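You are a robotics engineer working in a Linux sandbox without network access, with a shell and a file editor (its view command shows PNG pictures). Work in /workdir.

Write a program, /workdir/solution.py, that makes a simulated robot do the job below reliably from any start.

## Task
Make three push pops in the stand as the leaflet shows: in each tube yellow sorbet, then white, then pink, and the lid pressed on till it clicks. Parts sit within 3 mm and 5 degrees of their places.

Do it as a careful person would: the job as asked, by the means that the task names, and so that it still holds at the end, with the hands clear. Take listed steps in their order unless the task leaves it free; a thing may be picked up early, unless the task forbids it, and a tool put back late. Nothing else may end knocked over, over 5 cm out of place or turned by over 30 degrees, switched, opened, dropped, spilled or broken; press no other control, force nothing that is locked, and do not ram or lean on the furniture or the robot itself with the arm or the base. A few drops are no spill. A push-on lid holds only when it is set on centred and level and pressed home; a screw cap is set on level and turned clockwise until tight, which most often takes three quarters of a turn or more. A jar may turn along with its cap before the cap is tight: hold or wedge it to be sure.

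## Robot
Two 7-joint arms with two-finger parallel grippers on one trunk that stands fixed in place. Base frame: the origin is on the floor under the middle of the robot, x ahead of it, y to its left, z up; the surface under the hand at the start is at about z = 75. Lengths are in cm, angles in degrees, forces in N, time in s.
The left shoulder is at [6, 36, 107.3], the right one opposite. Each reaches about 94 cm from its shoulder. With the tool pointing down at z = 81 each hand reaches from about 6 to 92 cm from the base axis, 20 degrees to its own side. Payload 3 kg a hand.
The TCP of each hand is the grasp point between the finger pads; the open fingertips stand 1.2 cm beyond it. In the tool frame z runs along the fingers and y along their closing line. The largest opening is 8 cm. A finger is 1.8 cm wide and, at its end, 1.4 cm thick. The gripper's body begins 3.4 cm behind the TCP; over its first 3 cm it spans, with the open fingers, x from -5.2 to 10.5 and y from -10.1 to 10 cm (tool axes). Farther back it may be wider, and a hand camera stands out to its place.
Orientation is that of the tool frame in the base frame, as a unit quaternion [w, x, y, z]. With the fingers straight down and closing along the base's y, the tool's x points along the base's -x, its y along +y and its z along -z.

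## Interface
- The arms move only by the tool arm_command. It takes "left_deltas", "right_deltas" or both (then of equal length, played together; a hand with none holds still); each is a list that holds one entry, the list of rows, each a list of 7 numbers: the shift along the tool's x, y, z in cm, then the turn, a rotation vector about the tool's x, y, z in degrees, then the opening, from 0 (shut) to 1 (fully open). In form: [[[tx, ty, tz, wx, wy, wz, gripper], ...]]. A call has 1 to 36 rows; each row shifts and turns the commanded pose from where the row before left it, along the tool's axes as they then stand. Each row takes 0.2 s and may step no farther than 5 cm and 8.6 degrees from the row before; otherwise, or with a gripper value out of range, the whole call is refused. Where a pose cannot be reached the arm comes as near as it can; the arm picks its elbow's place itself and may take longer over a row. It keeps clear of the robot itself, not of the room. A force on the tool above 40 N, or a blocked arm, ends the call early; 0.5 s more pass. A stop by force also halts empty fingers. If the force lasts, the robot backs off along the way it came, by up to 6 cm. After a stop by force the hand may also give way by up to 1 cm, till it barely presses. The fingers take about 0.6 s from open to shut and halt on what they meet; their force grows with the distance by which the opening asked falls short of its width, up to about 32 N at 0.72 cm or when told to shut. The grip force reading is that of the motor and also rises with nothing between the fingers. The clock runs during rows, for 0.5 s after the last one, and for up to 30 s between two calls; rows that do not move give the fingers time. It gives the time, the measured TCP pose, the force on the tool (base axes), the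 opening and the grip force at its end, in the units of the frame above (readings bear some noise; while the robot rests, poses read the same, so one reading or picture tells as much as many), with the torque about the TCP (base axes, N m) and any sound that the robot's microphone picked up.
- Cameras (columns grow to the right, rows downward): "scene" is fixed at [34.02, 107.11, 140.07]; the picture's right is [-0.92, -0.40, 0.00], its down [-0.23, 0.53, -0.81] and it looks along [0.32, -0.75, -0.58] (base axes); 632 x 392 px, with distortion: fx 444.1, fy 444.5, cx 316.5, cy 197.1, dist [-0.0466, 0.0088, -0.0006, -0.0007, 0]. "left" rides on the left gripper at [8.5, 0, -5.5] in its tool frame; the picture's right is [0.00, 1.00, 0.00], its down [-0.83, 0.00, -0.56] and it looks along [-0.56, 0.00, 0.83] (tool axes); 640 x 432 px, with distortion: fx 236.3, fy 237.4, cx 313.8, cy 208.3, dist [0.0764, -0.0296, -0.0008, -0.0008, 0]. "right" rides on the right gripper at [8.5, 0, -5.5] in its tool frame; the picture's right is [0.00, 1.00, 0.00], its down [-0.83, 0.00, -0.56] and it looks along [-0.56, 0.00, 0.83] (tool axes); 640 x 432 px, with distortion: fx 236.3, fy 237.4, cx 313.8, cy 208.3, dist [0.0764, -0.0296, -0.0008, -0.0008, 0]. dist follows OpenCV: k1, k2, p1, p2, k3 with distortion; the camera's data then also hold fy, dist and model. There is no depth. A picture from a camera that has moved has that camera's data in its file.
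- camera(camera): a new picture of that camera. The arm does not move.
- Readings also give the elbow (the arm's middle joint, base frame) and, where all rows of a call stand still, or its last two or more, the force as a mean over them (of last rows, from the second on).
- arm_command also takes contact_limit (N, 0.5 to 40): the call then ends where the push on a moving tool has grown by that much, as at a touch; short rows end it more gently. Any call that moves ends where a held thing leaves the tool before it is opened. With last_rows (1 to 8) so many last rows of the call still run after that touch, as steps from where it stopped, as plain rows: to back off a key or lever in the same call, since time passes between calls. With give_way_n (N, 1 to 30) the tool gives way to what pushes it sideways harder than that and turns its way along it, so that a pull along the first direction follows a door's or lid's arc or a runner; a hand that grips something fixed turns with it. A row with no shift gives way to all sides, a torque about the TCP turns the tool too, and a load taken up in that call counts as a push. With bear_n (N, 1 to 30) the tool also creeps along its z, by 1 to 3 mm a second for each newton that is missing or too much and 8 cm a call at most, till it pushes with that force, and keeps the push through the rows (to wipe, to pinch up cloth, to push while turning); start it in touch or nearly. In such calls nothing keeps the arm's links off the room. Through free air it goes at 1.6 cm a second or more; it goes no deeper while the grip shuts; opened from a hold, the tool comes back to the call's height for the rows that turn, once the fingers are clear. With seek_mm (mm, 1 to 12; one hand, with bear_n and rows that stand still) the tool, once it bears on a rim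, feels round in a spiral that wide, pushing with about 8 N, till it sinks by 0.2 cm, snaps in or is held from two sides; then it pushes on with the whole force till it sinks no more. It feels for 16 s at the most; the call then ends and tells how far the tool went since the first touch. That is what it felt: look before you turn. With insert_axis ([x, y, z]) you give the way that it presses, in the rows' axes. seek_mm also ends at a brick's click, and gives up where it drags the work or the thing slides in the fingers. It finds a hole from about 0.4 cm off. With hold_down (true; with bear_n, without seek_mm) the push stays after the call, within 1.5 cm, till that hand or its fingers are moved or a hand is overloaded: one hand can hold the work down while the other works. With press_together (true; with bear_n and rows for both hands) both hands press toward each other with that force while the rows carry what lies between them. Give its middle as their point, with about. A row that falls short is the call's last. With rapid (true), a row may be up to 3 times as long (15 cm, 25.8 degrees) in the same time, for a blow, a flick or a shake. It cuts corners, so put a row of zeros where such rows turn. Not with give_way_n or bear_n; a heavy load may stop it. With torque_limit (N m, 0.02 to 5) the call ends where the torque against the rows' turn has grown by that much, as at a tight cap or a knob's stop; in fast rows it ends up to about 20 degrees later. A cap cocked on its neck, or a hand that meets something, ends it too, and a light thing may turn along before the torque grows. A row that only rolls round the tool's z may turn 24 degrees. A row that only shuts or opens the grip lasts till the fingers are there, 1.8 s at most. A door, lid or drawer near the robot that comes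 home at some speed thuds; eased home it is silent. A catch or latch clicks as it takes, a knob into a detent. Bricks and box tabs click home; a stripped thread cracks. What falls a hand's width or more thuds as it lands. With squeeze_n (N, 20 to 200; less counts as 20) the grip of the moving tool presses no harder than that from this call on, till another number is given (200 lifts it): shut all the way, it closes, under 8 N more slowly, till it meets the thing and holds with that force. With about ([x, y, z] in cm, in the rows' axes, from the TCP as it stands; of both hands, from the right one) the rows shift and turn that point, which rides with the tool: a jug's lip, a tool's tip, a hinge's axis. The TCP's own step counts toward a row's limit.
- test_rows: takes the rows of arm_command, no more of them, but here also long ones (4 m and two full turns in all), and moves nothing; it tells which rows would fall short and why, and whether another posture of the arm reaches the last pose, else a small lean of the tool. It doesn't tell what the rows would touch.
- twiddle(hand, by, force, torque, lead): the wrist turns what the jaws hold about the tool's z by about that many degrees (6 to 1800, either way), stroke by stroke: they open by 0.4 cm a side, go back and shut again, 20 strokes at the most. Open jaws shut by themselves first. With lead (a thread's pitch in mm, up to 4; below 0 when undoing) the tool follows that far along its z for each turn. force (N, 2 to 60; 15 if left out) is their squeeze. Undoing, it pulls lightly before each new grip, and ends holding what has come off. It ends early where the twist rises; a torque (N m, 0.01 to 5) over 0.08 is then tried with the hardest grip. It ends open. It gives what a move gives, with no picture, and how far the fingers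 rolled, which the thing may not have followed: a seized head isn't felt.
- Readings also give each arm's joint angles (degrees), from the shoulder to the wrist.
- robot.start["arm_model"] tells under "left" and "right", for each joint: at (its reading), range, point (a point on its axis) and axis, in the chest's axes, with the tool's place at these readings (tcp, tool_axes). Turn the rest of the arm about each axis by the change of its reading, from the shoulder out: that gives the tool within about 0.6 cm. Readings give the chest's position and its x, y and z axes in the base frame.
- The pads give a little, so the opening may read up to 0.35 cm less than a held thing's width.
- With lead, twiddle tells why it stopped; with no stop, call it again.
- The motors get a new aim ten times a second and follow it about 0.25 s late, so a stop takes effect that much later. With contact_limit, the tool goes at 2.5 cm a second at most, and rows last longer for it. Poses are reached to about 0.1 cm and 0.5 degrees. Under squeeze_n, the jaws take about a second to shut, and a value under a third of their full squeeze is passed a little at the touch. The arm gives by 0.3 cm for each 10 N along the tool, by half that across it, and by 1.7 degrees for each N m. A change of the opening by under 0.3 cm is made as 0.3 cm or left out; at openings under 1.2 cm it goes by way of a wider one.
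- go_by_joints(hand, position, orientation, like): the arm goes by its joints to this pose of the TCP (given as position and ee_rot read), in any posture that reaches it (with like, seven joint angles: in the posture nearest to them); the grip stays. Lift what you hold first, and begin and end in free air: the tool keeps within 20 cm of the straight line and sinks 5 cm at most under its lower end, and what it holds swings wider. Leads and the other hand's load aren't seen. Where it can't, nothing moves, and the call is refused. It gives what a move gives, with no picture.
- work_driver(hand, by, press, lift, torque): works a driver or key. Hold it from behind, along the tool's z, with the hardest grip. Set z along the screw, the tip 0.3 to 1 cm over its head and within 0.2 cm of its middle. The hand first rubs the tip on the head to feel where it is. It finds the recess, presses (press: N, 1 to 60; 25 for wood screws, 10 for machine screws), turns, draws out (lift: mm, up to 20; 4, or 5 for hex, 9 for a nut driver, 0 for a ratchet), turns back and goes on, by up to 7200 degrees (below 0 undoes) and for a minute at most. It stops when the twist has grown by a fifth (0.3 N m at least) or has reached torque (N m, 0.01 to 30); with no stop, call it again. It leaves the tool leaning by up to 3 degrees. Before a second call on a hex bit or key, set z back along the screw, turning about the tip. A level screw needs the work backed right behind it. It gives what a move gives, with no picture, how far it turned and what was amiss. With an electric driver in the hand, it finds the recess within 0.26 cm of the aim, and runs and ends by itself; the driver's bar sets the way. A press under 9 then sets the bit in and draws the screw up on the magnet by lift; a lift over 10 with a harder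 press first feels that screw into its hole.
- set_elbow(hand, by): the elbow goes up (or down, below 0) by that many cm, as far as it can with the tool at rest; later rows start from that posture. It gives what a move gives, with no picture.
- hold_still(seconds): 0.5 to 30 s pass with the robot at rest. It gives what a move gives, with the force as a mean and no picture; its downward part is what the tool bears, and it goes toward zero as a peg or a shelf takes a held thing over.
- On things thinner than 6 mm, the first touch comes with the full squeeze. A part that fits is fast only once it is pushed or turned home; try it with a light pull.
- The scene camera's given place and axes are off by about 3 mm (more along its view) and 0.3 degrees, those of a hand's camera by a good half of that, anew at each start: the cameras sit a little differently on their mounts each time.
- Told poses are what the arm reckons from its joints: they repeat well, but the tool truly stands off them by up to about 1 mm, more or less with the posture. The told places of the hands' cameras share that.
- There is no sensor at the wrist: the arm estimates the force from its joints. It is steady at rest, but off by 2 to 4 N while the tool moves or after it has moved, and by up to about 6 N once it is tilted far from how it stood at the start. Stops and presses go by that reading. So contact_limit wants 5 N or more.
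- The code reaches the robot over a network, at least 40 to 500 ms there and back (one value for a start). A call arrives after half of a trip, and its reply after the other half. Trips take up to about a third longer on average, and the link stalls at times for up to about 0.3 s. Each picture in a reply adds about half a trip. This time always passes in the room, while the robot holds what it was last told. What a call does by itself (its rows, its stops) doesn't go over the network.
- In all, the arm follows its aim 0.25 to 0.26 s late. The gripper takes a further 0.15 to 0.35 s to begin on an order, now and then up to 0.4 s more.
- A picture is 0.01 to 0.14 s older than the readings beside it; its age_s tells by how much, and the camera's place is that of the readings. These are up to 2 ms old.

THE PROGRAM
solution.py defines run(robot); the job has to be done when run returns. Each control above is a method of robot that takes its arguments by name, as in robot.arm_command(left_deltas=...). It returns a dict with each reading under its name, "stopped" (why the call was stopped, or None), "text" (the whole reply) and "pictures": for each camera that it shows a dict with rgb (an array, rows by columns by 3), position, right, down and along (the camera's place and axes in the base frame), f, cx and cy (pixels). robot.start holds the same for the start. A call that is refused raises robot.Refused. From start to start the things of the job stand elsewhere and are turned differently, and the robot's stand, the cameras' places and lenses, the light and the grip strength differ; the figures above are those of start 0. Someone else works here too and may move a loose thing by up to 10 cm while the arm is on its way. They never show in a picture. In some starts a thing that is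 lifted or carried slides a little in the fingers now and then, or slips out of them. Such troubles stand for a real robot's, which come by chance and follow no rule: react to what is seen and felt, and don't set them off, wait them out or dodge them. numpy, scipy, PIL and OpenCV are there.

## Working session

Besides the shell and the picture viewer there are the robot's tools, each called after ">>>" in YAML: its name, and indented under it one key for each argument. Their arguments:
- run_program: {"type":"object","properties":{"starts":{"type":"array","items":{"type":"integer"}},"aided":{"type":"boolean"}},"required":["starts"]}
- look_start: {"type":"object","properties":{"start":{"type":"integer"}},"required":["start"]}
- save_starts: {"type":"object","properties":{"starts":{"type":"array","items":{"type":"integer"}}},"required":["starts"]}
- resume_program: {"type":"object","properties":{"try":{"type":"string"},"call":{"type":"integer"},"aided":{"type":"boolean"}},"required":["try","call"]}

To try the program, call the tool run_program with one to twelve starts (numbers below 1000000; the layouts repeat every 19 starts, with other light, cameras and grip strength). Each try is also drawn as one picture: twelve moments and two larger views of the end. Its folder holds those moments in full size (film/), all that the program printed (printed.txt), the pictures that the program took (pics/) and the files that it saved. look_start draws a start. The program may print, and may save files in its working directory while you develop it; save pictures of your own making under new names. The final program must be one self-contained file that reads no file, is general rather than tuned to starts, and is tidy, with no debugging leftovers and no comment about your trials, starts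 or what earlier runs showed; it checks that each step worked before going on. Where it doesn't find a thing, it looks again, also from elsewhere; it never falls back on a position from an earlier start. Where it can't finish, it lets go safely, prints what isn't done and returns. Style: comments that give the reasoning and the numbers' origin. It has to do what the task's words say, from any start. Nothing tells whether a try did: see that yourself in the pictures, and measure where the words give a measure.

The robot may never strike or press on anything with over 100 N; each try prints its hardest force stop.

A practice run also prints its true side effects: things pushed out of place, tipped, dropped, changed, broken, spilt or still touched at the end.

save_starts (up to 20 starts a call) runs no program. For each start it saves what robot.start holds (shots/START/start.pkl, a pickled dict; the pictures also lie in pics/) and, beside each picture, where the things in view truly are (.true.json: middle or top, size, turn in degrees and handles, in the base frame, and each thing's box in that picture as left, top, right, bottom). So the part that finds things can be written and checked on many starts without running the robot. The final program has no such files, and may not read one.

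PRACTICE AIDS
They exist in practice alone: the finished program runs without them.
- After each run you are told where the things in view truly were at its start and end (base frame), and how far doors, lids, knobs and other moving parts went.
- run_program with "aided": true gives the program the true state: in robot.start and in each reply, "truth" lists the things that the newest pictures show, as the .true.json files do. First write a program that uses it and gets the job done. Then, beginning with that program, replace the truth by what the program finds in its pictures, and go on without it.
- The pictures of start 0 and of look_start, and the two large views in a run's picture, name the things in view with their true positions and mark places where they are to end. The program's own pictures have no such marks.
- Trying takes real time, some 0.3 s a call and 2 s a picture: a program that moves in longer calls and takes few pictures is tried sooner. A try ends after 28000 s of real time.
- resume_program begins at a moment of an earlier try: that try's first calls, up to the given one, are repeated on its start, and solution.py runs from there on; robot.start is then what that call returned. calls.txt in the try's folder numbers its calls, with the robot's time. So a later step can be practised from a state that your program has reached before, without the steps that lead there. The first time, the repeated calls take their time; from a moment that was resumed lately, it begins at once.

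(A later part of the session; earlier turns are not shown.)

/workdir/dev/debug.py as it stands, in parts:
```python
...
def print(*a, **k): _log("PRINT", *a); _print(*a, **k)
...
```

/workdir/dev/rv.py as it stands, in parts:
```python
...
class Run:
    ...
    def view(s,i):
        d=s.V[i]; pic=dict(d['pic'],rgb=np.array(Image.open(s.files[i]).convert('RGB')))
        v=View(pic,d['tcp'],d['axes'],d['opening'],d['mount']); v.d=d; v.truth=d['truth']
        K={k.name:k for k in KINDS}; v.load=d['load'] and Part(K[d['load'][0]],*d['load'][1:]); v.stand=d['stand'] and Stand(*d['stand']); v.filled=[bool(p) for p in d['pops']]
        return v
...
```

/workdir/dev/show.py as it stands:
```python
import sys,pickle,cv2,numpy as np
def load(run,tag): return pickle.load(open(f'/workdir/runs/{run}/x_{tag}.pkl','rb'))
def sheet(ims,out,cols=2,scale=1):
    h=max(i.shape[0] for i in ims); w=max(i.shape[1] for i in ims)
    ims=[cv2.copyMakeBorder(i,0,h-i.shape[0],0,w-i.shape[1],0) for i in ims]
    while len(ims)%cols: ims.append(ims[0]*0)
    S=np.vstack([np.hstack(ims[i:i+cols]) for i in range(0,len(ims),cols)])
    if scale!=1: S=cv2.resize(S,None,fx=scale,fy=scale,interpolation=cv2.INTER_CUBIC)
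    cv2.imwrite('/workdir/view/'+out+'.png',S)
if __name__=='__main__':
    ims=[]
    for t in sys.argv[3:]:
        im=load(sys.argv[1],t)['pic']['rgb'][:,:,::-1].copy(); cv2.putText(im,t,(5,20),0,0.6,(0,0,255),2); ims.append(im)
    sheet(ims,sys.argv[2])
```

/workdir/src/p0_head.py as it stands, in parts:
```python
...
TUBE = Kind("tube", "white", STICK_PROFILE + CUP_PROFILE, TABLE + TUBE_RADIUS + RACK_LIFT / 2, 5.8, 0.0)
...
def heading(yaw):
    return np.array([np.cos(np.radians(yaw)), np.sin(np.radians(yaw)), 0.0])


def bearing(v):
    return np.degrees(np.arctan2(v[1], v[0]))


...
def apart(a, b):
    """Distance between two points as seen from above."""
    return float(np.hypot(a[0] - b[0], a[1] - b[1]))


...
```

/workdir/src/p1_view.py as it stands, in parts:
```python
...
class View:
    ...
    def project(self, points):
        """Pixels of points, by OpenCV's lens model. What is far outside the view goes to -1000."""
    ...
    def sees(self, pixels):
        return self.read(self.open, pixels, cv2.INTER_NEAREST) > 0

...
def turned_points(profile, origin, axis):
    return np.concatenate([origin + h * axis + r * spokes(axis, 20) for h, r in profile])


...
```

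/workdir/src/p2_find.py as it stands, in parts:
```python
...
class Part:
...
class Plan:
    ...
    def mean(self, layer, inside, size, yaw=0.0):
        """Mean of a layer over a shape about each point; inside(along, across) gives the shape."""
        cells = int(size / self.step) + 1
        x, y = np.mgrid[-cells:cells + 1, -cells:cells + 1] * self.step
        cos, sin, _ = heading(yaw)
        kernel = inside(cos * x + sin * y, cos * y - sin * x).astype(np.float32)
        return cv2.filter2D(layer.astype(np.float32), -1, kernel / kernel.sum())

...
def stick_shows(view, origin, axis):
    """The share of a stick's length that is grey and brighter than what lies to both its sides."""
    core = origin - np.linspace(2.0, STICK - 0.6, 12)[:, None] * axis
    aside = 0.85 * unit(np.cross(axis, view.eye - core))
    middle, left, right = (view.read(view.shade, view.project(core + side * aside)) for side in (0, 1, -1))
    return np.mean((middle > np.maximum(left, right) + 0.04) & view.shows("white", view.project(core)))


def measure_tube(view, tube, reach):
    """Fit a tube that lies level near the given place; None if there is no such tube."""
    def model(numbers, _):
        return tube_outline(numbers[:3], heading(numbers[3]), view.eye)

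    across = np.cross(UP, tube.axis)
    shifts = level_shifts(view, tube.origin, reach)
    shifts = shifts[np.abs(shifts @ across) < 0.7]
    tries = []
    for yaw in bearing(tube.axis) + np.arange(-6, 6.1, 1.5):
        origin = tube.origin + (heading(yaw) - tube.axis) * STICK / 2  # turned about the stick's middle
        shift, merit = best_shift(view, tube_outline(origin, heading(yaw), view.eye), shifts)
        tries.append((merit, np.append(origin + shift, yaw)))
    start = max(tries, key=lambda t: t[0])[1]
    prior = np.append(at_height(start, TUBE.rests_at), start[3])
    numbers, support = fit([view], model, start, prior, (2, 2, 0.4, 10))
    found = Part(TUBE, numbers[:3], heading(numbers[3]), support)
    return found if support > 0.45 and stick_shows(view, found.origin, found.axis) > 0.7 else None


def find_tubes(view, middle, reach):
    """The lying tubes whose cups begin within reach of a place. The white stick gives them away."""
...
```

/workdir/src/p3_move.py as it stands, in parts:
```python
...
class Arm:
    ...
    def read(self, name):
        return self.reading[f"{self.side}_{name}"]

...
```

```bash
cd /workdir && cat src/p4_job.py; cat dev/debug.py dev/rv.py
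```

```text
# ---------------------------------------------------------------------------------------------
# The job
# ---------------------------------------------------------------------------------------------
YAWS = np.arange(-180, 180, 15)
HOVER = 7.0                           # from this far above a grasp the camera sees a part all round
TUBE_LEAN = -48.0                     # a lying tube is taken like this, so that upright the lean is 42


def level_pose(load, origin, yaw, tilt=0.0):
    """The pose that puts a load's origin at a place, its axis upright or tilted ahead by tilt."""
    lean = bearing([-load.axis[2], -load.axis[0]]) - tilt
    return Pose(origin - attitude(yaw, lean) @ load.origin, yaw, lean)


def grasp_pose(part, yaw, lean, roll=0.0):
    """The pose that brings the pads' middle, 0.5 cm beyond the TCP, onto a part's axis."""
    if part.kind is TUBE:
        yaw += wrap(bearing(part.axis) - yaw)
        return Pose(part.origin + 0.5 * CUP * part.axis - 0.5 * attitude(yaw, lean, roll)[:, 2], yaw, lean, roll)
    # A round is taken by its upper half, so that its lower centimetre is in the tube before the
    # fingertips meet the rim. A lid is taken as low as the table allows.
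    tips = part.origin[2] + (0.3 if part.kind is LID else 0.95)
    return Pose(at_height(part.origin - 0.5 * attitude(yaw, lean)[:, 2], tips + fingertip_drop(lean)), yaw, lean)


class Job:
    def __init__(self, robot):
        self.left, self.right = Arm(robot, "left"), Arm(robot, "right")
        self.room = Room()
        self.surveys = 0

    # ----- getting about

    def start(self, arm, options, opening=None, spare=None):
        """Go to the first pose of the best of some manoeuvres, and return its poses."""
        way, poses = self.room.choose(arm, options, opening or arm.opening, spare)
        arm.go(*way)
        return poses

    def twist(self, arm, position, yaw):
        """A cost: with the camera on the robot's side the last joint is mid-range and glare is least."""
        return abs(wrap(yaw - arm.azimuth(position))) / 6

    def park(self, arm):
        self.start(arm, [(0, [Pose(arm.shoulder + [38, 0, 0], 0.0)])])

    # ----- looking round

    def survey(self):
        """Look over all the table that the left hand reaches, each time from somewhere else."""
        arm, room = self.left, self.room
        dx, dy, yaw = ((0, 0, 0), (4, -9, -20), (-4, 9, 20))[self.surveys % 3]
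        self.surveys += 1
        views = []
        for x, y in ((42, 30), (62, 30), (62, -2), (62, -34), (42, -34), (42, -2)):
            place = at_height(arm.shoulder + [x + dx, y + dy, 0], TABLE + 31)
            with suppress(Mishap):    # the other views overlap enough to do without one
                self.start(arm, [(inward, [Pose(place - inward * heading(arm.azimuth(place)), yaw, -10.0)])
                                 for inward in (0, 4, 8, 12)])
            views.append(arm.look())
        middle = at_height(arm.shoulder + [52, 0, 0], TABLE)
        stand = find_stand(views, middle, 45, room.filled(), room.stand.yaw if room.stand else 0.0)
        if not stand:
            raise Mishap("the stand is not in sight")
        room.stand = stand
        room.leaflet = find_leaflet(views, stand.centre) or room.leaflet
        if not arm.mount.any():
            self.calibrate(arm)
        for view in views:
            view.remount(arm.mount)
        plan = Plan(middle, 60, TABLE, 0.5)
        room.bare = plan, bare_table(views, plan)
        room.loose = []
        for kind in KINDS:
            found = [part for view in views for part in find_parts(room.screen(view), kind, view.eye + [8, 0, 0], 32)]
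            room.loose += distinct(found)[:3 - sum(kind in pop for pop in room.pops)]

    def calibrate(self, arm):
        """The camera sits some 2 mm off its told place. Views of the empty stand from three sides
        only agree once that is corrected."""
        stand, views = self.room.stand, []
        for twist in (0, -65, 65):
            yaw = arm.azimuth(stand.centre) + twist
            self.start(arm, [(0, [Pose(stand.centre + 14 * UP, yaw)])])
            views.append(arm.look())

        def model(numbers, view):
            view.remount(numbers[3:])
            return stand_outline(at_height(numbers, STAND_TOP), numbers[2], self.room.filled(), view.eye)

        start = np.r_[stand.centre[:2], stand.yaw, np.zeros(6)]
        numbers, support = fit(views, model, start, start, (1, 1, 2) + (0.2,) * 6, (6, 4, 3, 2, 1.5, 1.5))
        if support < 0.6:
            raise Mishap("the stand is not where it was")
        arm.mount, self.room.stand = numbers[3:], Stand(at_height(numbers, STAND_TOP), numbers[2])

    def sight_stand(self, arm):
        """Take a picture and measure the stand and the load in it. Errors of the camera's place
        then shift both alike."""
        view = arm.look()
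        if arm.load:
            self.check_load(arm, view)
            view.hide(arm.load.moved(view.tcp, view.tool_axes).points())
        stand = measure_stand(view, self.room.stand, self.room.filled())
        if stand.support < 0.55:
            raise Mishap("the stand is not where it was")
        self.room.stand = stand
        return view

    def check_load(self, arm, view):
        """The shut jaws tell whether a tube or a lid is between them, but a round has to be seen.
        A clear tube against the grey table may show too few edges to be measured anew."""
        kind, load = arm.load.kind, measure_held(view, arm.load)
        seen = load.support > 0.5
        if not (seen if kind in SORBETS else abs(arm.read("gripper_width") - 2 * kind.radius) < 0.4):
            arm.load = None
            raise Mishap(f"the {kind.name} is not in the fingers")
        if seen:
            arm.load = load

    # ----- taking and setting down

    def grasps(self, arm, part):
        """The ways to come down on a part. Leaning the hand adds reach and gets it past the stand."""
        if part.kind is TUBE:
            options = [(abs(lean) + 4 * abs(roll), grasp_pose(part, 0.0, lean, roll))
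                       for lean in (0, 10, 20, -10, -20, -30) for roll in (0, 8, -8, 14, -14)]
        else:
            options = [(abs(lean) + self.twist(arm, part.origin, yaw), grasp_pose(part, yaw, lean))
                       for yaw in YAWS for lean in (0, 10, 20, 25, 30, -10, -20, -30, -38)]
        return [(cost, [grasp.moved(HOVER * UP), grasp]) for cost, grasp in options]

    def sight(self, arm, part):
        """Measure a loose part again from near by."""
        found = find_parts(self.room.screen(arm.look()), part.kind, part.origin, 2.5)
        if not found:
            raise Mishap(f"the {part.kind.name} is not where it was")
        part.origin, part.axis, part.support = found[0].origin, found[0].axis, found[0].support

    def take(self, arm, part):
        kind = part.kind
        arm.set_opening(kind.opening)
        _, grasp = self.start(arm, self.grasps(arm, part), spare=part.origin)
        # Look from above and once more just over it, since someone may move it meanwhile.
        for height in (kind.radius + 1.5 if kind is TUBE else 2.5, 0.0):
            self.sight(arm, part)
            grasp = grasp_pose(part, *grasp.angles)
            if height or apart(grasp.position, arm.pose.position) > 0.2:
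                arm.go(grasp.moved(height * UP) if height else grasp.at(arm.pose.position[2]), step=2.0)
        if not arm.feel(grasp, 6):
            raise Mishap(f"the fingers met something on the way to the {kind.name}")
        self.room.loose.remove(part)
        self.close_on(arm, part)
        arm.go(grasp.moved(HOVER * UP), step=1.5)
        self.check_load(arm, arm.look())

    def close_on(self, arm, part):
        arm.set_opening(part.kind.grip)
        arm.load = arm.grasped(part)
        arm.load.origin[1] = arm.load.axis[1] = 0.0  # the jaws centre and align it

    def let_go(self, arm):
        kind, arm.load = arm.load.kind, None
        arm.set_opening(kind.opening)

    def bare_spots(self, radius):
        plan, radii = self.room.bare
        spots = plan.points[::6, ::6][radii[::6, ::6] > radius]
        return spots[self.room.distance(spots + UP) > radius]

    def lower_load(self, arm, pose):
        """Bring the load down till the table bears it."""
        arm.go(pose.moved(1.2 * UP), step=2.0)
        arm.feel(pose.moved(-0.1 * UP), 5, step=0.3)

    def hand_over(self, part):
        """The right hand brings a disc that the left cannot reach to a bare spot between the two."""
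        arm, kind = self.right, part.kind
        self.park(self.left)
        self.take(arm, part)
        options = []
        for spot in self.bare_spots(7.0):
            far = max(apart(spot, other.shoulder) for other in (self.left, self.right))
            pose = level_pose(arm.load, spot, arm.azimuth(spot))
            options.append((abs(far - 60), [pose.moved(HOVER * UP), pose]))
        hover, pose = self.start(arm, options, kind.opening)
        self.lower_load(arm, pose)
        part = arm.carried(pose)
        self.room.loose.append(part)
        self.let_go(arm)
        arm.go(hover)
        self.park(arm)
        return part

    def fetch(self, kind):
        """Get a part of this kind into the left hand."""
        arm = self.left
        if not any(part.kind is kind for part in self.room.loose):
            self.survey()
        parts = sorted((part for part in self.room.loose if part.kind is kind),
                       key=lambda part: apart(part.origin, arm.shoulder))
        if not parts:
            raise Mishap(f"no {kind.name} is in sight")
        for part in parts:
            try:
                self.room.choose(arm, self.grasps(arm, part), kind.opening, part.origin)
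                break
            except Mishap:
                continue
        else:
            part = self.hand_over(parts[0])
        self.take(arm, part)
        if kind is TUBE:
            self.regrasp_tube(arm)

    def regrasp_tube(self, arm):
        """To stand a tube up, the hand has to hold it aslant from the mouth's side, and the rack is
        too far out for that. So lay it on bare table nearer in and swing the hand round it. The jaws
        stay just beside it, so that it cannot roll off."""
        options = []
        for spot in self.bare_spots(5.0):
            for yaw in arm.azimuth(spot) + np.arange(-90, 91, 30):
                tube = Part(TUBE, spot + TUBE_RADIUS * UP, heading(yaw))
                if self.room.bare_radius(spot + np.outer([-STICK, CUP], tube.axis)).min() > 5.0:
                    laid = level_pose(arm.load, tube.origin, yaw, 90.0)
                    aslant = Pose(tube.origin + (CUP - 1.8) * tube.axis + 0.05 * UP, yaw, TUBE_LEAN)
                    options.append((apart(spot, arm.pose.position) + self.twist(arm, spot, yaw),
                                    [laid.moved(HOVER * UP), laid, aslant, aslant.moved(12 * UP)]))
        _, laid, aslant, lifted = self.start(arm, options, TUBE.opening)
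        self.check_load(arm, arm.look())
        self.lower_load(arm, level_pose(arm.load, aslant.position - (CUP - 1.8) * heading(laid.yaw) - 0.05 * UP,
                                        laid.yaw, 90.0))
        tube = arm.carried(arm.pose)
        tube.origin[2], tube.axis = TABLE + TUBE_RADIUS, heading(laid.yaw)
        self.let_go(arm)
        arm.go(aslant)
        self.close_on(arm, tube)
        arm.go(lifted, step=2.0)
        self.check_load(arm, arm.look())

    # ----- putting in

    def line_up(self, arm, index, height):
        """The pose, at the hand's present yaw, that holds the load upright this high over a hole."""
        return level_pose(arm.load, at_height(self.room.stand.hole(index), height), arm.pose.yaw)

    def come_over(self, arm, index, heights):
        """Bring the load over a hole at the first height, from a side that allows the second too.
        Seen from across the stand, the neighbouring tubes hide nothing."""
        hole, stand_yaw = self.room.stand.hole(index), self.room.stand.yaw
        options = [(abs(wrap(2 * (yaw - stand_yaw) - 180)) / 6 + self.twist(arm, hole, yaw),
                    [level_pose(arm.load, at_height(hole, z), yaw) for z in heights]) for yaw in stand_yaw + YAWS]
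        self.start(arm, options, arm.load.kind.opening, spare=hole)

    def put_tube(self, arm, index):
        tip_in = STAND_TOP + STICK    # the tube's height when its tip is level with the plate
        self.come_over(arm, index, (MOUTH + STICK + 1.5, STAND_TOP - 0.4))
        if not arm.feel(self.line_up(arm, index, tip_in + 1.0), 8):
            raise Mishap("the stick met something above the stand")
        # Only from here does the camera see the hole, right under the tip.
        view = arm.look()
        self.check_load(arm, view)
        hole = measure_hole(view, self.room.stand.hole(index))
        if hole is None:
            raise Mishap("the hole is not where it was")
        self.room.stand.centre += hole - self.room.stand.hole(index)
        arm.go(self.line_up(arm, index, tip_in + 0.4), step=0.5)
        for limit in (6, 8, 8):       # once the tip is in, a stop may be mere rubbing
            arm.feel(self.line_up(arm, index, STAND_TOP - 0.4), limit)
            height = arm.carried(arm.pose).origin[2]
            if not STAND_TOP + 0.5 < height < tip_in - 1.0:
                break
        if height > STAND_TOP + 0.5:
            arm.go(self.line_up(arm, index, tip_in + 1.0), step=1.5)
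            raise Mishap("the stick missed its hole")
        self.let_go(arm)
        arm.go(arm.pose.moved(7 * UP), step=2.0)

    def put_round(self, arm, index):
        self.come_over(arm, index, (MOUTH + 3.5, MOUTH - 0.8))
        self.sight_stand(arm)
        arm.go(self.line_up(arm, index, MOUTH + 0.6), step=1.5)
        self.sight_stand(arm)
        arm.go(self.line_up(arm, index, MOUTH + 0.3), step=0.5)
        # The fingers do not fit into the tube: they stop 1 mm over the rim, and the round slides down.
        arm.feel(arm.pose.at(MOUTH + 0.1 + fingertip_drop(arm.pose.lean)), 5, step=0.3)
        self.let_go(arm)
        arm.go(arm.pose.moved(5 * UP), step=1.5)

    def put_lid(self, arm, index):
        self.come_over(arm, index, (MOUTH + 3.5, LID_SEAT))
        self.sight_stand(arm)
        arm.go(self.line_up(arm, index, MOUTH + 0.6), step=1.5)
        self.sight_stand(arm)
        arm.go(self.line_up(arm, index, MOUTH + 0.3), step=0.5)
        # It clicks at about 20 N. The arm gives by 1 cm under 30 N, so the aim lies that much deeper.
        arm.feel(self.line_up(arm, index, LID_SEAT - 1.2), 28, step=0.12)
        print("  lid", arm.reading.get("heard"), arm.read("ft_force"), arm.read("position"), arm.reading["stopped"])
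        arm.go(arm.pose.moved(0.3 * UP), step=0.3)
        self.let_go(arm)
        arm.go(arm.pose.moved(5 * UP), step=1.5)

    def check_pop(self, arm, index):
        arm.look()
        if self.room.pops[index][-1] is not TUBE:
            hole = self.room.stand.hole(index)
            arm.go(Pose(at_height(hole + 6 * heading(arm.pose.yaw), MOUTH + 8), arm.pose.yaw))
            arm.look()

    def add(self, kind, index):
        """Put one part in its place; after a mishap, take stock and try again."""
        arm = self.left
        for _ in range(6):
            try:
                if not self.room.stand:
                    self.survey()
                if not arm.load:
                    self.fetch(kind)
                (self.put_tube if kind is TUBE else self.put_lid if kind is LID else self.put_round)(arm, index)
                self.room.pops[index].append(kind)
                self.check_pop(arm, index)
                return
            except Mishap as mishap:
                print(f"{kind.name} for place {index + 1}: {mishap}")
                if kind in self.room.pops[index]:
                    return
                self.recover()
        raise Mishap(f"the {kind.name} could not be put in place {index + 1}")

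    def recover(self):
        for arm in (self.right, self.left):
            if arm.load and "held thing" in (arm.reading["stopped"] or ""):
                arm.load = None
            if arm.pose.position[2] < MOUTH + 6:
                arm.go(arm.pose.moved(4 * UP), step=1.5)
            if not arm.load:
                arm.set_opening(MAX_OPENING)
        if not self.left.load:
            self.park(self.right)
            self.room.loose = [part for part in self.room.loose if False]

    def make_pops(self):
        self.park(self.right)
        self.survey()
        # Near its shoulder the arm has the fewest attitudes to choose from, so that end comes first.
        order = min((0, 1, 2), (2, 1, 0), key=lambda o: apart(self.room.stand.hole(o[0]), self.left.shoulder))
        for kind in KINDS:
            for index in order:
                self.add(kind, index)


def run(robot):
    job = Job(robot)
    try:
        job.make_pops()
    except Mishap as mishap:
        print("Not done:", mishap)
    job.park(job.left)


# ------------------------------- development only -------------------------------
import pickle as _pk, sys as _sys, time as _time
np.set_printoptions(precision=2, suppress=True, linewidth=200)
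_LOG = open("log.txt", "w"); _VIEWS = []; _ST = {}
_print = print
def _log(*a): _print("%6.1f" % _ST.get("t", 0), *a, file=_LOG, flush=True)
def print(*a, **k): _log("PRINT", *a); _print(*a, **k)
def _who(n=3):
    f = _sys._getframe(2); out = []
    while f and len(out) < n:
        if not f.f_code.co_name.startswith(("_", "<")): out.append(f.f_code.co_name)
        f = f.f_back
    return "<".join(out)
_KEY = {"tube": "pop tube", "yellow sorbet": "passion", "white sorbet": "coconut", "pink sorbet": "raspberry", "lid": "lid"}
def _truth_err(part):
    T = [t for t in _ST.get("truth") or [] if _KEY[part.kind.name] in t["name"]]
    if not T: return ""
    c = part.origin + part.axis * (part.kind.profile[0][0] + part.kind.height) / 2
    t = min(T, key=lambda t: np.linalg.norm(t["centre"] - c))
    return "err %s tilt %s" % (c - t["centre"], t["tilt"])
_look0 = Arm.look
def _look(self):
    r = self.robot.camera(camera=self.side); _ST["truth"] = r.get("truth")
    v = View(r["pictures"][self.side], *self.measured(), self.read("gripper_width"), self.mount)
    room = _ST["job"].room
    _VIEWS.append(dict(pic={k: x for k, x in v.picture.items() if k != "rgb"}, tcp=v.tcp, axes=v.tool_axes, opening=self.read("gripper_width"), mount=self.mount.copy(),
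                       who=_who(), truth=r.get("truth"), side=self.side, t=_ST.get("t"), pops=[[k.name for k in p] for p in room.pops],
                       stand=room.stand and (room.stand.centre, room.stand.yaw), load=self.load and (self.load.kind.name, self.load.origin, self.load.axis)))
    _pk.dump(_VIEWS, open("views.pkl", "wb"))
    _log("LOOK", len(_VIEWS) - 1, _who(), v.tcp, "yaw %.0f lean %.0f" % (self.pose.yaw, self.pose.lean), "j", *np.round(self.read("joint angles")).astype(int)); _ST["view"] = v
    return v
Arm.look = _look
_play0 = Arm.play
def _play(self, way, **o):
    r = _play0(self, way, **o); _ST["t"] = self.reading["time"]
    if r or o or len(way) == 1 or self.reading.get("heard"):
        _log("  play", _who(), len(way), self.read("position"), "F", self.read("ft_force"), "w", self.read("gripper_width"), self.read("grip_force"), (r or "")[:60], self.reading.get("heard") or "")
    return r
Arm.play = _play
_can0 = Arm.can
def _can(self, poses):
    r = _can0(self, poses)
    if not r:
        way = between([self.pose, *poses], 30, 30)
        t = self.robot.test_rows(**self.rows(way))["text"] if len(way) <= 36 else "too long"
        _log("  cannot", _who(4), poses[-1].position, poses[-1].angles, len(way), t[t.find("short"):][:170], self.read("joint angles"))
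    return r
Arm.can = _can
_mh0 = measure_held
def measure_held(view, load):
    r = _mh0(view, load); _log("   held", r.kind.name, r.origin, "ax %.1f" % bearing([-r.axis[2], -r.axis[0]]), "d", r.origin - load.origin, "s %.2f" % r.support, _truth_err(r.moved(view.tcp, view.tool_axes))); return r
_ms0 = measure_stand
def measure_stand(view, stand, filled):
    r = _ms0(view, stand, filled); T = [t for t in _ST.get("truth") or [] if "stand" in t["name"]]
    _log("   stand", r.centre[:2], "%.1f s %.2f" % (r.yaw, r.support), T and ("err", (r.centre - T[0]["centre"])[:2])); return r
_mo0 = measure_hole
def measure_hole(view, centre):
    r = _mo0(view, centre); T = [t for t in _ST.get("truth") or [] if "stand" in t["name"]]
    _log("   hole", r, r is not None and ("d", (r - centre)[:2], T and min(((r - T[0]["centre"] - k * HOLE_PITCH * heading(T[0]["yaw"]))[:2] for k in (-1, 0, 1)), key=np.linalg.norm))); return r
_sight0 = Job.sight
def _sight(self, arm, part):
    o = part.origin.copy(); _sight0(self, arm, part); _log("   sight", part.kind.name, part.origin, "d", part.origin - o, "s %.2f" % part.support, _truth_err(part))
Job.sight = _sight
_survey0 = Job.survey
def _survey(self):
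    _survey0(self); _log("SURVEY", self.room.stand, self.room.leaflet, "mount", self.left.mount)
    for p in self.room.loose: _log("    ", p.kind.name, p.origin, "s %.2f" % p.support)
    _pk.dump(self.room.bare[1], open("bare%d.pkl" % self.surveys, "wb"))
Job.survey = _survey
_add0 = Job.add
def _add(self, kind, index):
    _log("=== ADD", kind.name, index); _add0(self, kind, index)
Job.add = _add
_init0 = Job.__init__
def _init(self, robot):
    _init0(self, robot); _ST["job"] = self
Job.__init__ = _init
_run0 = run
def run(robot):
    try: _run0(robot)
    except Exception:
        import traceback; print(traceback.format_exc()[-900:])
    print("cpu %.0f pics %d" % (_time.process_time(), len(_VIEWS)))
from vlib import *
from PIL import Image
class Run:
    def __init__(s,name):
        s.dir='/workdir/runs/'+name; s.V=pickle.load(open(s.dir+'/views.pkl','rb'))
        s.files=[f for f in sorted(glob.glob(s.dir+'/pics/*.png')) if not f.split('/')[-1].startswith('000_')]
    def view(s,i):
        d=s.V[i]; pic=dict(d['pic'],rgb=np.array(Image.open(s.files[i]).convert('RGB')))
        v=View(pic,d['tcp'],d['axes'],d['opening'],d['mount']); v.d=d; v.truth=d['truth']
        K={k.name:k for k in KINDS}; v.load=d['load'] and Part(K[d['load'][0]],*d['load'][1:]); v.stand=d['stand'] and Stand(*d['stand']); v.filled=[bool(p) for p in d['pops']]
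        return v
if __name__=='__main__':
    ims=[]
    for a in sys.argv[1:]:
        if '_start' in a: r=Run(a); continue
        v=r.view(int(a)); o=[]
        if v.load: o.append(v.load.moved(v.tcp,v.tool_axes).outline(v.eye))
        if v.stand: o.append(stand_outline(v.stand.centre,v.stand.yaw,v.filled,v.eye))
        ims.append(draw(v,o,1,None,a+' '+v.d['who'][:24]))
    sheet(ims,'a',cols=min(3,len(ims)) if len(ims)!=4 else 2)
```

```bash
cd /workdir && cat dev/vlib.py; cat runs/018_start1/log.txt | head -60; ls runs | tail -12; cat dev/g4.py; cat dev/g2.py
```

```text
import sys,glob,pickle,time,numpy as np,cv2
np.set_printoptions(precision=3,suppress=True,linewidth=170)
for f in sorted(glob.glob('/workdir/src/p[0-9]*.py')): exec(compile(open(f).read(),f,'exec'),globals())
from show import load,sheet
def xview(run,tag,mount=np.zeros(6)):
    d=load(run,tag); s=d['state']; h=d['cam']; q=s[h+'_ee_rot']
    v=View(d['pic'],np.array(s[h+'_position']),Rotation.from_quat([*q[1:],q[0]]).as_matrix(),s[h+'_gripper_width'],mount)
    v.truth=d['truth']; v.tcp=np.array(s[h+'_position']); v.R=Rotation.from_quat([*q[1:],q[0]]).as_matrix(); return v
def draw(v,outlines,k=2,crop=None,label='',gain=1.2):
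    im=np.clip(v.picture['rgb'][:,:,::-1]*gain,0,255).astype(np.uint8); im[v.open==0]=(im[v.open==0]*[1,.8,.8]).astype(np.uint8)
    im=cv2.resize(im,None,fx=k,fy=k,interpolation=cv2.INTER_CUBIC); al=[]
    for P,T,vis in outlines:
        uv=v.project(P); ok=vis&v.sees(uv); al.append(uv[ok])
        for u in uv[ok]: cv2.circle(im,tuple(np.round((u+.5)*k*16-8).astype(int)),16,(0,0,255),-1,cv2.LINE_AA,4)
    if crop:
        a=np.concatenate(al); c=((a.min(0)+a.max(0))/2 if len(a) else np.array([320,216]))*k
        im=cv2.getRectSubPix(im,crop,tuple(c))
    cv2.putText(im,label,(4,16),0,.5,(0,0,255),1); return im
   5.2 LOOK 0 survey<make_pops<run [ 47.94  66.07 105.93] yaw 0 lean -10 j -11 0 -23 119 -6 70 -32
   7.1 LOOK 1 survey<make_pops<run [ 67.94  66.04 106.07] yaw 0 lean -10 j -12 34 -18 71 5 85 -29
   9.9 LOOK 2 survey<make_pops<run [ 67.98  34.02 106.04] yaw 0 lean -10 j 9 19 -9 92 3 78 0
  12.6 LOOK 3 survey<make_pops<run [ 67.96   2.12 106.03] yaw 0 lean -10 j 27 38 1 64 4 88 27
  14.7 LOOK 4 survey<make_pops<run [ 47.97   2.02 106.03] yaw -0 lean -10 j 35 4 2 114 6 70 34
  17.4 LOOK 5 survey<make_pops<run [ 47.98  34.03 105.96] yaw 0 lean -10 j 17 -16 -14 135 -3 70 5
  17.4    stand [55.45 27.05] 72.5 s 0.93 ('err', array([-0.05, -0.15]))
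  17.4    stand [53.17 19.87] 72.4 s 0.57 ('err', array([-2.33, -7.33]))
  17.4    stand [57.7  34.17] 72.5 s 0.61 ('err', array([2.2 , 6.97]))
  17.4    stand [51.65 28.24] -107.4 s 0.28 ('err', array([-3.85,  1.04]))
  20.5 LOOK 6 calibrate<survey<make_pops [55.41 27.09 96.75] yaw -10 lean 0 j 21 0 -11 134 0 45 0
  23.2 LOOK 7 calibrate<survey<make_pops [55.43 27.1  96.73] yaw -75 lean 0 j 20 0 -10 134 0 45 -65
  27.8 LOOK 8 calibrate<survey<make_pops [55.44 27.1  96.8 ] yaw 55 lean 0 j 19 0 -9 135 0 45 65
  27.8 SURVEY Stand(centre=array([55.48, 27.15, 82.8 ]), yaw=np.float64(72.53219749567431), support=1.0) Leaflet(foot=array([82.45, 27.55, 75.  ]), yaw=np.float64(-4.0)) mount [ 0.09  0.1   0.15 -0.12  0.01  0.04]
  27.8      tube [61.2  54.32 77.89] s 0.78
  27.8      tube [60.25 61.48 77.85] s 0.78
  27.8      tube [61.66 46.9  77.66] s 0.75
  27.8      yellow sorbet [53.36  3.44 75.37] s 0.95
  27.8      yellow sorbet [46.23 -8.75 75.34] s 0.79
  27.8      yellow sorbet [49.77 -2.7  75.3 ] s 0.74
  27.8      white sorbet [59.28 -0.29 75.2 ] s 0.99
  27.8      white sorbet [55.83 -6.21 75.34] s 0.84
  27.8      white sorbet [ 52.28 -12.25  75.38] s 0.83
  27.8      pink sorbet [ 58.31 -15.77  75.4 ] s 0.97
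  27.8      pink sorbet [65.38 -3.7  75.41] s 0.94
  27.8      pink sorbet [61.83 -9.75 75.39] s 0.84
  27.8      lid [73.68 16.13 74.94] s 0.93
  27.8      lid [76.34 38.78 74.93] s 0.91
  27.8      lid [69.72 26.48 74.97] s 0.91
  27.8 === ADD tube 0
  38.2   play set_opening<take<fetch 1 [55.44, 27.1, 96.8] F [0.2, 1.3, -1.0] w 5.79 0.0  
  40.5 LOOK 9 sight<take<fetch [65.39 47.41 85.11] yaw 7 lean 0 j 2 28 -13 115 10 38 -10
  40.5 PRINT tube for place 1: the tube is not where it was
  44.4   play set_opening<recover<add 1 [65.34, 47.41, 89.15] F [0.5, 0.3, -2.1] w 8.01 0.1  
  46.6 LOOK 10 survey<fetch<add [ 51.95  57.06 105.98] yaw -20 lean -10 j -4 -3 -18 122 -8 68 -39
  48.5 LOOK 11 survey<fetch<add [ 71.95  57.05 105.98] yaw -20 lean -10 j -6 34 -15 72 2 83 -39
  51.2 LOOK 12 survey<fetch<add [ 71.98  25.04 105.89] yaw -20 lean -10 j 14 29 -6 78 1 83 -11
  53.8 LOOK 13 survey<fetch<add [ 65.2   -2.59 105.94] yaw -20 lean -10 j 33 39 -1 62 2 89 12
  55.3 LOOK 14 survey<fetch<add [ 51.91  -6.89 105.89] yaw -20 lean -10 j 40 20 3 91 3 78 22
  58.0 LOOK 15 survey<fetch<add [ 51.94  25.05 105.88] yaw -20 lean -10 j 23 -6 -9 126 -2 70 -5
  58.0    stand [55.45 27.19] 72.5 s 0.90 ('err', array([-0.05, -0.01]))
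  58.0    stand [57.69 34.35] 72.7 s 0.58 ('err', array([2.19, 7.15]))
  58.0    stand [53.2  20.02] 72.6 s 0.60 ('err', array([-2.3 , -7.18]))
  58.0    stand [57.97 35.16] 72.5 s 0.37 ('err', array([2.47, 7.96]))
  58.0 SURVEY Stand(centre=array([55.45, 27.19, 82.8 ]), yaw=np.float64(72.53170633808209), support=0.9005550636642335) Leaflet(foot=array([82.45, 27.69, 75.  ]), yaw=np.float64(-4.0)) mount [ 0.09  0.1   0.15 -0.12  0.01  0.04]
  58.0      tube [60.42 61.48 77.75] s 0.78
  58.0      tube [61.23 54.48 77.91] s 0.77
  58.0      tube [62.23 47.13 77.75] s 0.75
  58.0      yellow sorbet [49.72 -2.67 75.32] s 0.99
  58.0      yellow sorbet [46.16 -8.77 75.27] s 0.99
  58.0      yellow sorbet [53.36  3.37 75.4 ] s 0.95
  58.0      white sorbet [59.28 -0.19 75.28] s 0.99
  58.0      white sorbet [55.72 -6.29 75.23] s 0.88
  58.0      white sorbet [ 52.23 -12.3   75.31] s 0.75
  58.0      pink sorbet [ 58.28 -15.77  75.44] s 0.87
  58.0      pink sorbet [65.34 -3.72 75.34] s 0.85
  58.0      pink sorbet [61.79 -9.79 75.34] s 0.83
  58.0      lid [73.63 16.05 75.  ] s 0.93
  58.0      lid [76.3  38.84 74.95] s 0.91
  58.0      lid [69.78 26.45 74.93] s 0.91
013_start7
013_start8
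014_start0
014_start1
015_start0
016_start0
016_start1
017_start1
018_start0
018_start1
018_start2
018_start6
from g2 import *
E=collections.defaultdict(list); ims=[]
for r,T in RUNS:
    V=[xview(r,t) for t in ('s0','s1','s2')]
    st=[t for t in T if 'stand' in t['name']][0]
    S=find_stand(V,(62,32),45,[0,0,0]); out=['%s stand %s %.1f %.2f'%(r[-7:],(S.centre-st['centre'])[:2].round(2),(S.yaw-st['yaw']+90)%180-90,S.support)]
    m=calib(r,T); Lf=find_leaflet(V,S.centre)
    def prep(v):
        v.remount(m); v.hide(Lf.corners())
        for b in STAND_BOXES[[0,3]]: v.hide(S.centre+grid(*b,3).reshape(-1,3)@turn(UP,S.yaw).T)
        return v
    V=[prep(v) for v in V]
    for key,kind in KIND.items():
        P=np.array([t['centre'] for t in T if key in t['name']]); t0=time.time()
        F=[d for v in V for d in find_discs(v,kind,v.eye+[12,0,0],34)]
        e=[min(apart(d.origin,p) for p in P) for d in F]
        good=[d for d,x in zip(F,e) if x<1.5]
        out.append('| %s %d/%d e%.2f s%.2f'%(key[:3],len(distinct(good,3)),len(good),max(x for x in e if x<1.5),min(d.support for d in good))+''.join(' FALSE(%.0f,%.0f,%.2f)'%(*d.origin[:2],d.support) for d,x in zip(F,e) if x>=1.5))
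    t0=time.time(); F=[d for v in V for d in find_tubes(v,v.eye+[12,0,0],34)]
    PT=[(np.array(t['centre'])-.3*heading(t['yaw']+90),t['yaw']+90) for t in T if t['name']=='push pop tube']
    e=[min(apart(d.origin,p)+abs(wrap(bearing(d.axis)-y))/20 for p,y in PT) for d in F]; good=[d for d,x in zip(F,e) if x<1.5]
    out.append('| tube %d/%d e%.2f s%.2f'%(len(distinct(good,3)),len(good),max(x for x in e if x<1.5),min(d.support for d in good))+''.join(' FALSE(%.0f,%.0f,%.2f)'%(*d.origin[:2],d.support) for d,x in zip(F,e) if x>=1.5))
    print(*out)
    for tag,key in (('r0a','passion'),('r0b','passion'),('r1a','coconut'),('r1b','coconut'),('r2a','raspberry'),('r2b','raspberry'),('l0','lid')):
        v=prep(xview(r,tag)); k=KIND[key]; p=min((np.array(t['centre']) for t in T if key in t['name']),key=lambda p:apart(p,v.tcp))
        F=find_discs(v,k,p,3)
        if not F: print('   MISS',tag,apart(p,v.tcp)); o=turned_outline(k.profile,at_height(p,k.rests_at),UP,v.eye,60); ims.append(draw(v,[o],2,(300,300),r[-2:]+tag+'MISS')); continue
        E[tag].append([*((F[0].origin-at_height(p,k.rests_at))@v.R*[-1,1,-1]),F[0].support])
        if tag=='r1b': ims.append(draw(v,[turned_outline(k.profile,F[0].origin,UP,v.eye,60)],2,(300,300),r[-2:]+tag))
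    for tag in ('t0a','t0b','t1a'):
        v=prep(xview(r,tag)); p,y=min(PT,key=lambda q:apart(q[0]+3*heading(q[1]),v.tcp)); F=find_tubes(v,p,3)
        if not F: print('   MISS',tag); continue
        E[tag].append([*((F[0].origin-p)@v.R*[-1,1,-1]),wrap(bearing(F[0].axis)-y),F[0].support])
        if tag=='t0a' and len(ims)<16: ims.append(draw(v,[tube_outline(F[0].origin,F[0].axis,v.eye)],1.2,(300,300),r[-2:]+tag))
for k,e in E.items(): e=np.array(e); print(k,len(e),'mean',e.mean(0).round(2),'sd',e.std(0).round(2),'max',np.abs(e).max(0).round(2),'minsup %.2f'%e[:,-1].min())
sheet(ims[:24],'a',cols=6)
from vlib import *
import collections
KIND={'passion':SORBETS[0],'coconut':SORBETS[1],'raspberry':SORBETS[2],'lid':LID}
def calib(r,T):
    st=[t for t in T if 'stand' in t['name']][0]; V=[xview(r,t) for t in ('st0','st1','s1')]
    def model(n,v):
        v.remount(n[3:9]); return stand_outline(np.array([n[0],n[1],STAND_TOP]),n[2],[0,0,0],v.eye)
    s=[*st['centre'][:2],st['yaw']]+[0]*6
    return fit(V,model,s,s,[1,1,2]+[.2]*6,(6,4,3,2,1.5,1.5))[0][3:]
RUNS=[(run.split('/')[-1],pickle.load(open(run+'/T.pkl','rb'))) for run in sorted(glob.glob('/workdir/runs/013_*'))]
if __name__=='__main__':
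  for r,T in RUNS:
    V=[xview(r,t) for t in ('s0','s1','s2')]; t0=time.time()
    st=[t for t in T if 'stand' in t['name']][0]
    S=find_stand(V,(62,32),45,[0,0,0]); out=['%s stand %s %.1f %.2f %.1fs'%(r[-7:],(S.centre-st['centre'])[:2].round(2),(S.yaw-st['yaw']+90)%180-90,S.support,time.time()-t0)]
    for key,kind in KIND.items():
        P=np.array([t['centre'] for t in T if key in t['name']]); t0=time.time()
        F=[d for v in V for d in find_discs(v,kind,v.eye+[12,0,0],34)]
        e=[min(apart(d.origin,p) for p in P) for d in F]
        good=[d for d,x in zip(F,e) if x<1.5]
        out.append('| %s %d/%d e%.2f s%.2f'%(key[:3],len(distinct(good,3)),len(good),max(x for x in e if x<1.5),min(d.support for d in good))+''.join(' FALSE(%.0f,%.0f,%.2f)'%(*d.origin[:2],d.support) for d,x in zip(F,e) if x>=1.5))
    t0=time.time(); F=[d for v in V for d in find_tubes(v,v.eye+[12,0,0],34)]
    P=[(np.array(t['centre'])-.3*heading(t['yaw']+90),t['yaw']+90) for t in T if t['name']=='push pop tube']
    e=[min(apart(d.origin,p)+abs(wrap(bearing(d.axis)-y))/20 for p,y in P) for d in F]; good=[d for d,x in zip(F,e) if x<1.5]
    out.append('| tube %d/%d e%.2f s%.2f %.1fs'%(len(distinct(good,3)),len(good),max(x for x in e if x<1.5),min(d.support for d in good),time.time()-t0)+''.join(' FALSE(%.0f,%.0f,%.2f)'%(*d.origin[:2],d.support) for d,x in zip(F,e) if x>=1.5))
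    print(*out)
```

```bash
cd /workdir/dev && cat > i1.py <<'E'
from rv import *
for name in ('018_start0','018_start1','018_start2','018_start6'):
    r=Run(name)
    for i,d in enumerate(r.V):
        if not d['who'].startswith('sight'): continue
        v=r.view(i)
        PT=[(np.array(t['centre'])-.3*heading(t['yaw']+90),t['yaw']+90) for t in v.truth if t['name']=='push pop tube']
        p,y=min(PT,key=lambda q:apart(q[0]+3*heading(q[1]),v.tcp))
        F=find_tubes(v,p,12)
        m=measure_tube(v,Part(TUBE,p,heading(y)),2.0)
        print(name,i,p,round(y),'| direct',m and (m.origin-p,round(m.support,2)),'|',[(f.origin.round(1),round(bearing(f.axis)),round(f.support,2)) for f in F])
        break
E
python3 i1.py; python3 rv.py 018_start1 9 018_start0 9
```

```text
018_start0 9 [71.8 55.8 78. ] 0 | direct (array([ 0.045, -0.016,  0.067]), 0.69) | [(array([65.2, 55.8, 77.8]), 180, 0.98), (array([71.9, 63. , 78. ]), 0, 0.63)]
018_start1 9 [62.202 47.263 78.   ] 7 | direct (array([-0.058, -0.061,  0.048]), 0.73) | [(array([61.3, 54.5, 77.9]), 8, 0.72), (array([55.8, 46.4, 78. ]), -172, 0.7)]
018_start2 9 [65.115 56.393 78.   ] -18 | direct (array([-0.015,  0.131,  0.004]), 0.66) | [(array([58.7, 58.6, 78.1]), 162, 0.98), (array([56.5, 51.8, 78.1]), 162, 0.98), (array([60.9, 65.4, 78.2]), 162, 0.96)]
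018_start6 9 [74.102 49.031 78.   ] -6 | direct (array([0.048, 0.042, 0.091]), 0.66) | [(array([67.5, 49.8, 78. ]), 174, 0.98), (array([68.9, 56.8, 78.1]), 174, 0.72)]
```

View /workdir/view/a.png

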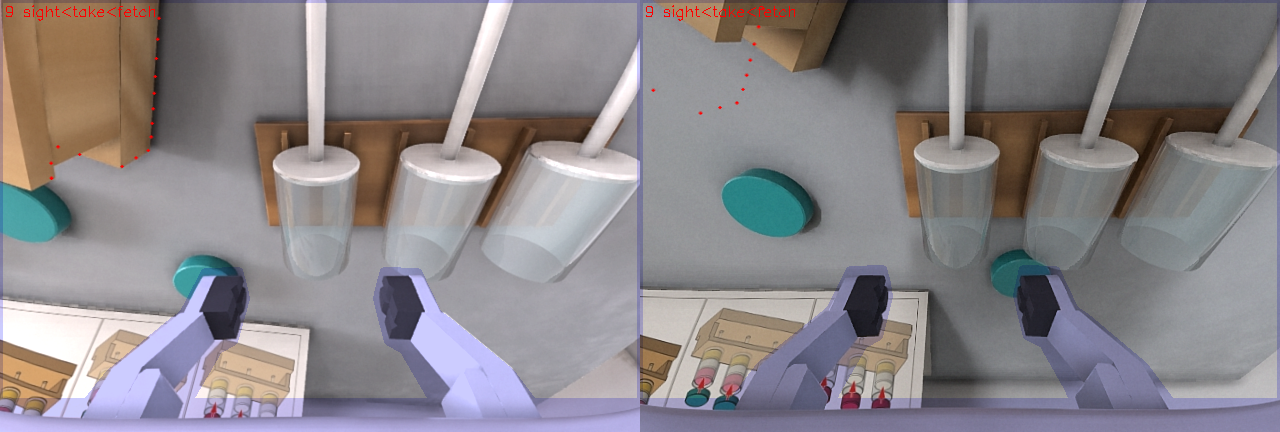

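```bash
cd /workdir && python3 - <<'E'
import re
p='src/p2_find.py'; s=open(p).read()
s=s.replace('''    found = Part(TUBE, numbers[:3], heading(numbers[3]), support)
    return found if support > 0.45 and stick_shows(view, found.origin, found.axis) > 0.7 else None
''','''    found = Part(TUBE, numbers[:3], heading(numbers[3]), support)
    # A stick alone does not tell at which end the cup is.
    cup_in_sight = view.sees(view.project(turned_points(((0.0, 2.0), (2.0, 2.0)), found.origin, found.axis))).mean() > 0.9
    return found if support > 0.45 and cup_in_sight and stick_shows(view, found.origin, found.axis) > 0.7 else None
''')
open(p,'w').write(s)
E
cd dev && python3 i1.py && cat > i2.py <<'E'
from rv import *
for name in sys.argv[1:]:
    r=Run(name); last={}
    for i,d in enumerate(r.V):
        for t in d['truth'] or []:
            if any(k in t['name'] for k in ('stand','tray','rack','leaflet')):
                c=np.array(t['centre'])
                if t['name'] in last and np.linalg.norm(c-last[t['name']][0])>.05: print(name,t['name'],last[t['name']],'->',i,d['who'],d['t'],d['tcp'],c,t['yaw'])
                last[t['name']]=(c,i,t['yaw'])
    print(name,list(last))
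E
python3 i2.py 018_start0 016_start0 018_start2 018_start6; cat ../runs/018_start0/calls.txt | head -50 | cut -c1-110 | tail -22
```

```text
018_start0 9 [71.8 55.8 78. ] 0 | direct (array([ 0.045, -0.016,  0.067]), 0.69) | [(array([71.9, 55.8, 77.8]), 0, 0.67), (array([71.9, 63. , 78. ]), 0, 0.63)]
018_start1 9 [62.202 47.263 78.   ] 7 | direct (array([-0.058, -0.061,  0.048]), 0.73) | [(array([61.3, 54.5, 77.9]), 8, 0.72), (array([62.2, 47.2, 77.9]), 7, 0.67)]
018_start2 9 [65.115 56.393 78.   ] -18 | direct (array([-0.015,  0.131,  0.004]), 0.66) | [(array([65.1, 56.5, 77.9]), -17, 0.66), (array([67.3, 63.4, 78. ]), -18, 0.62), (array([62.9, 49.6, 77.9]), -18, 0.58)]
018_start6 9 [74.102 49.031 78.   ] -6 | direct (array([0.048, 0.042, 0.091]), 0.66) | [(array([74.2, 49.1, 78.1]), -6, 0.67), (array([75. , 56.3, 77.9]), -5, 0.65)]
018_start0 push pop stand (array([58.9, 37. , 78.9]), 8, 53.0) -> 9 sight<take<fetch 48.1 [75.7  55.58 85.39] [56.8 42.7 78.9] 51.0
018_start0 ['push pop stand']
016_start0 push pop stand (array([58.9, 37. , 78.9]), 45, 53.0) -> 46 sight_stand<put_tube<add 285.7 [ 58.8   36.77 100.21] [58.7 36.9 78.9] 53.0
016_start0 ['push pop stand']
018_start2 ['push pop stand']
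018_start6 ['push pop stand']
29 33.9 s camera
30 43.6 s test_rows
31 44.9 s arm_command
32 45.2 s test_rows
33 48.1 s arm_command
34 48.4 s camera
35 51.4 s arm_command
36 52.8 s arm_command
37 53.0 s test_rows
38 56.3 s arm_command
39 56.5 s camera
40 56.9 s test_rows
41 58.9 s arm_command
42 59.1 s camera
43 59.5 s test_rows
44 63.0 s arm_command
45 63.2 s camera
46 63.6 s test_rows
47 66.3 s arm_command
48 66.5 s camera
49 66.8 s test_rows
50 69.1 s arm_command
```

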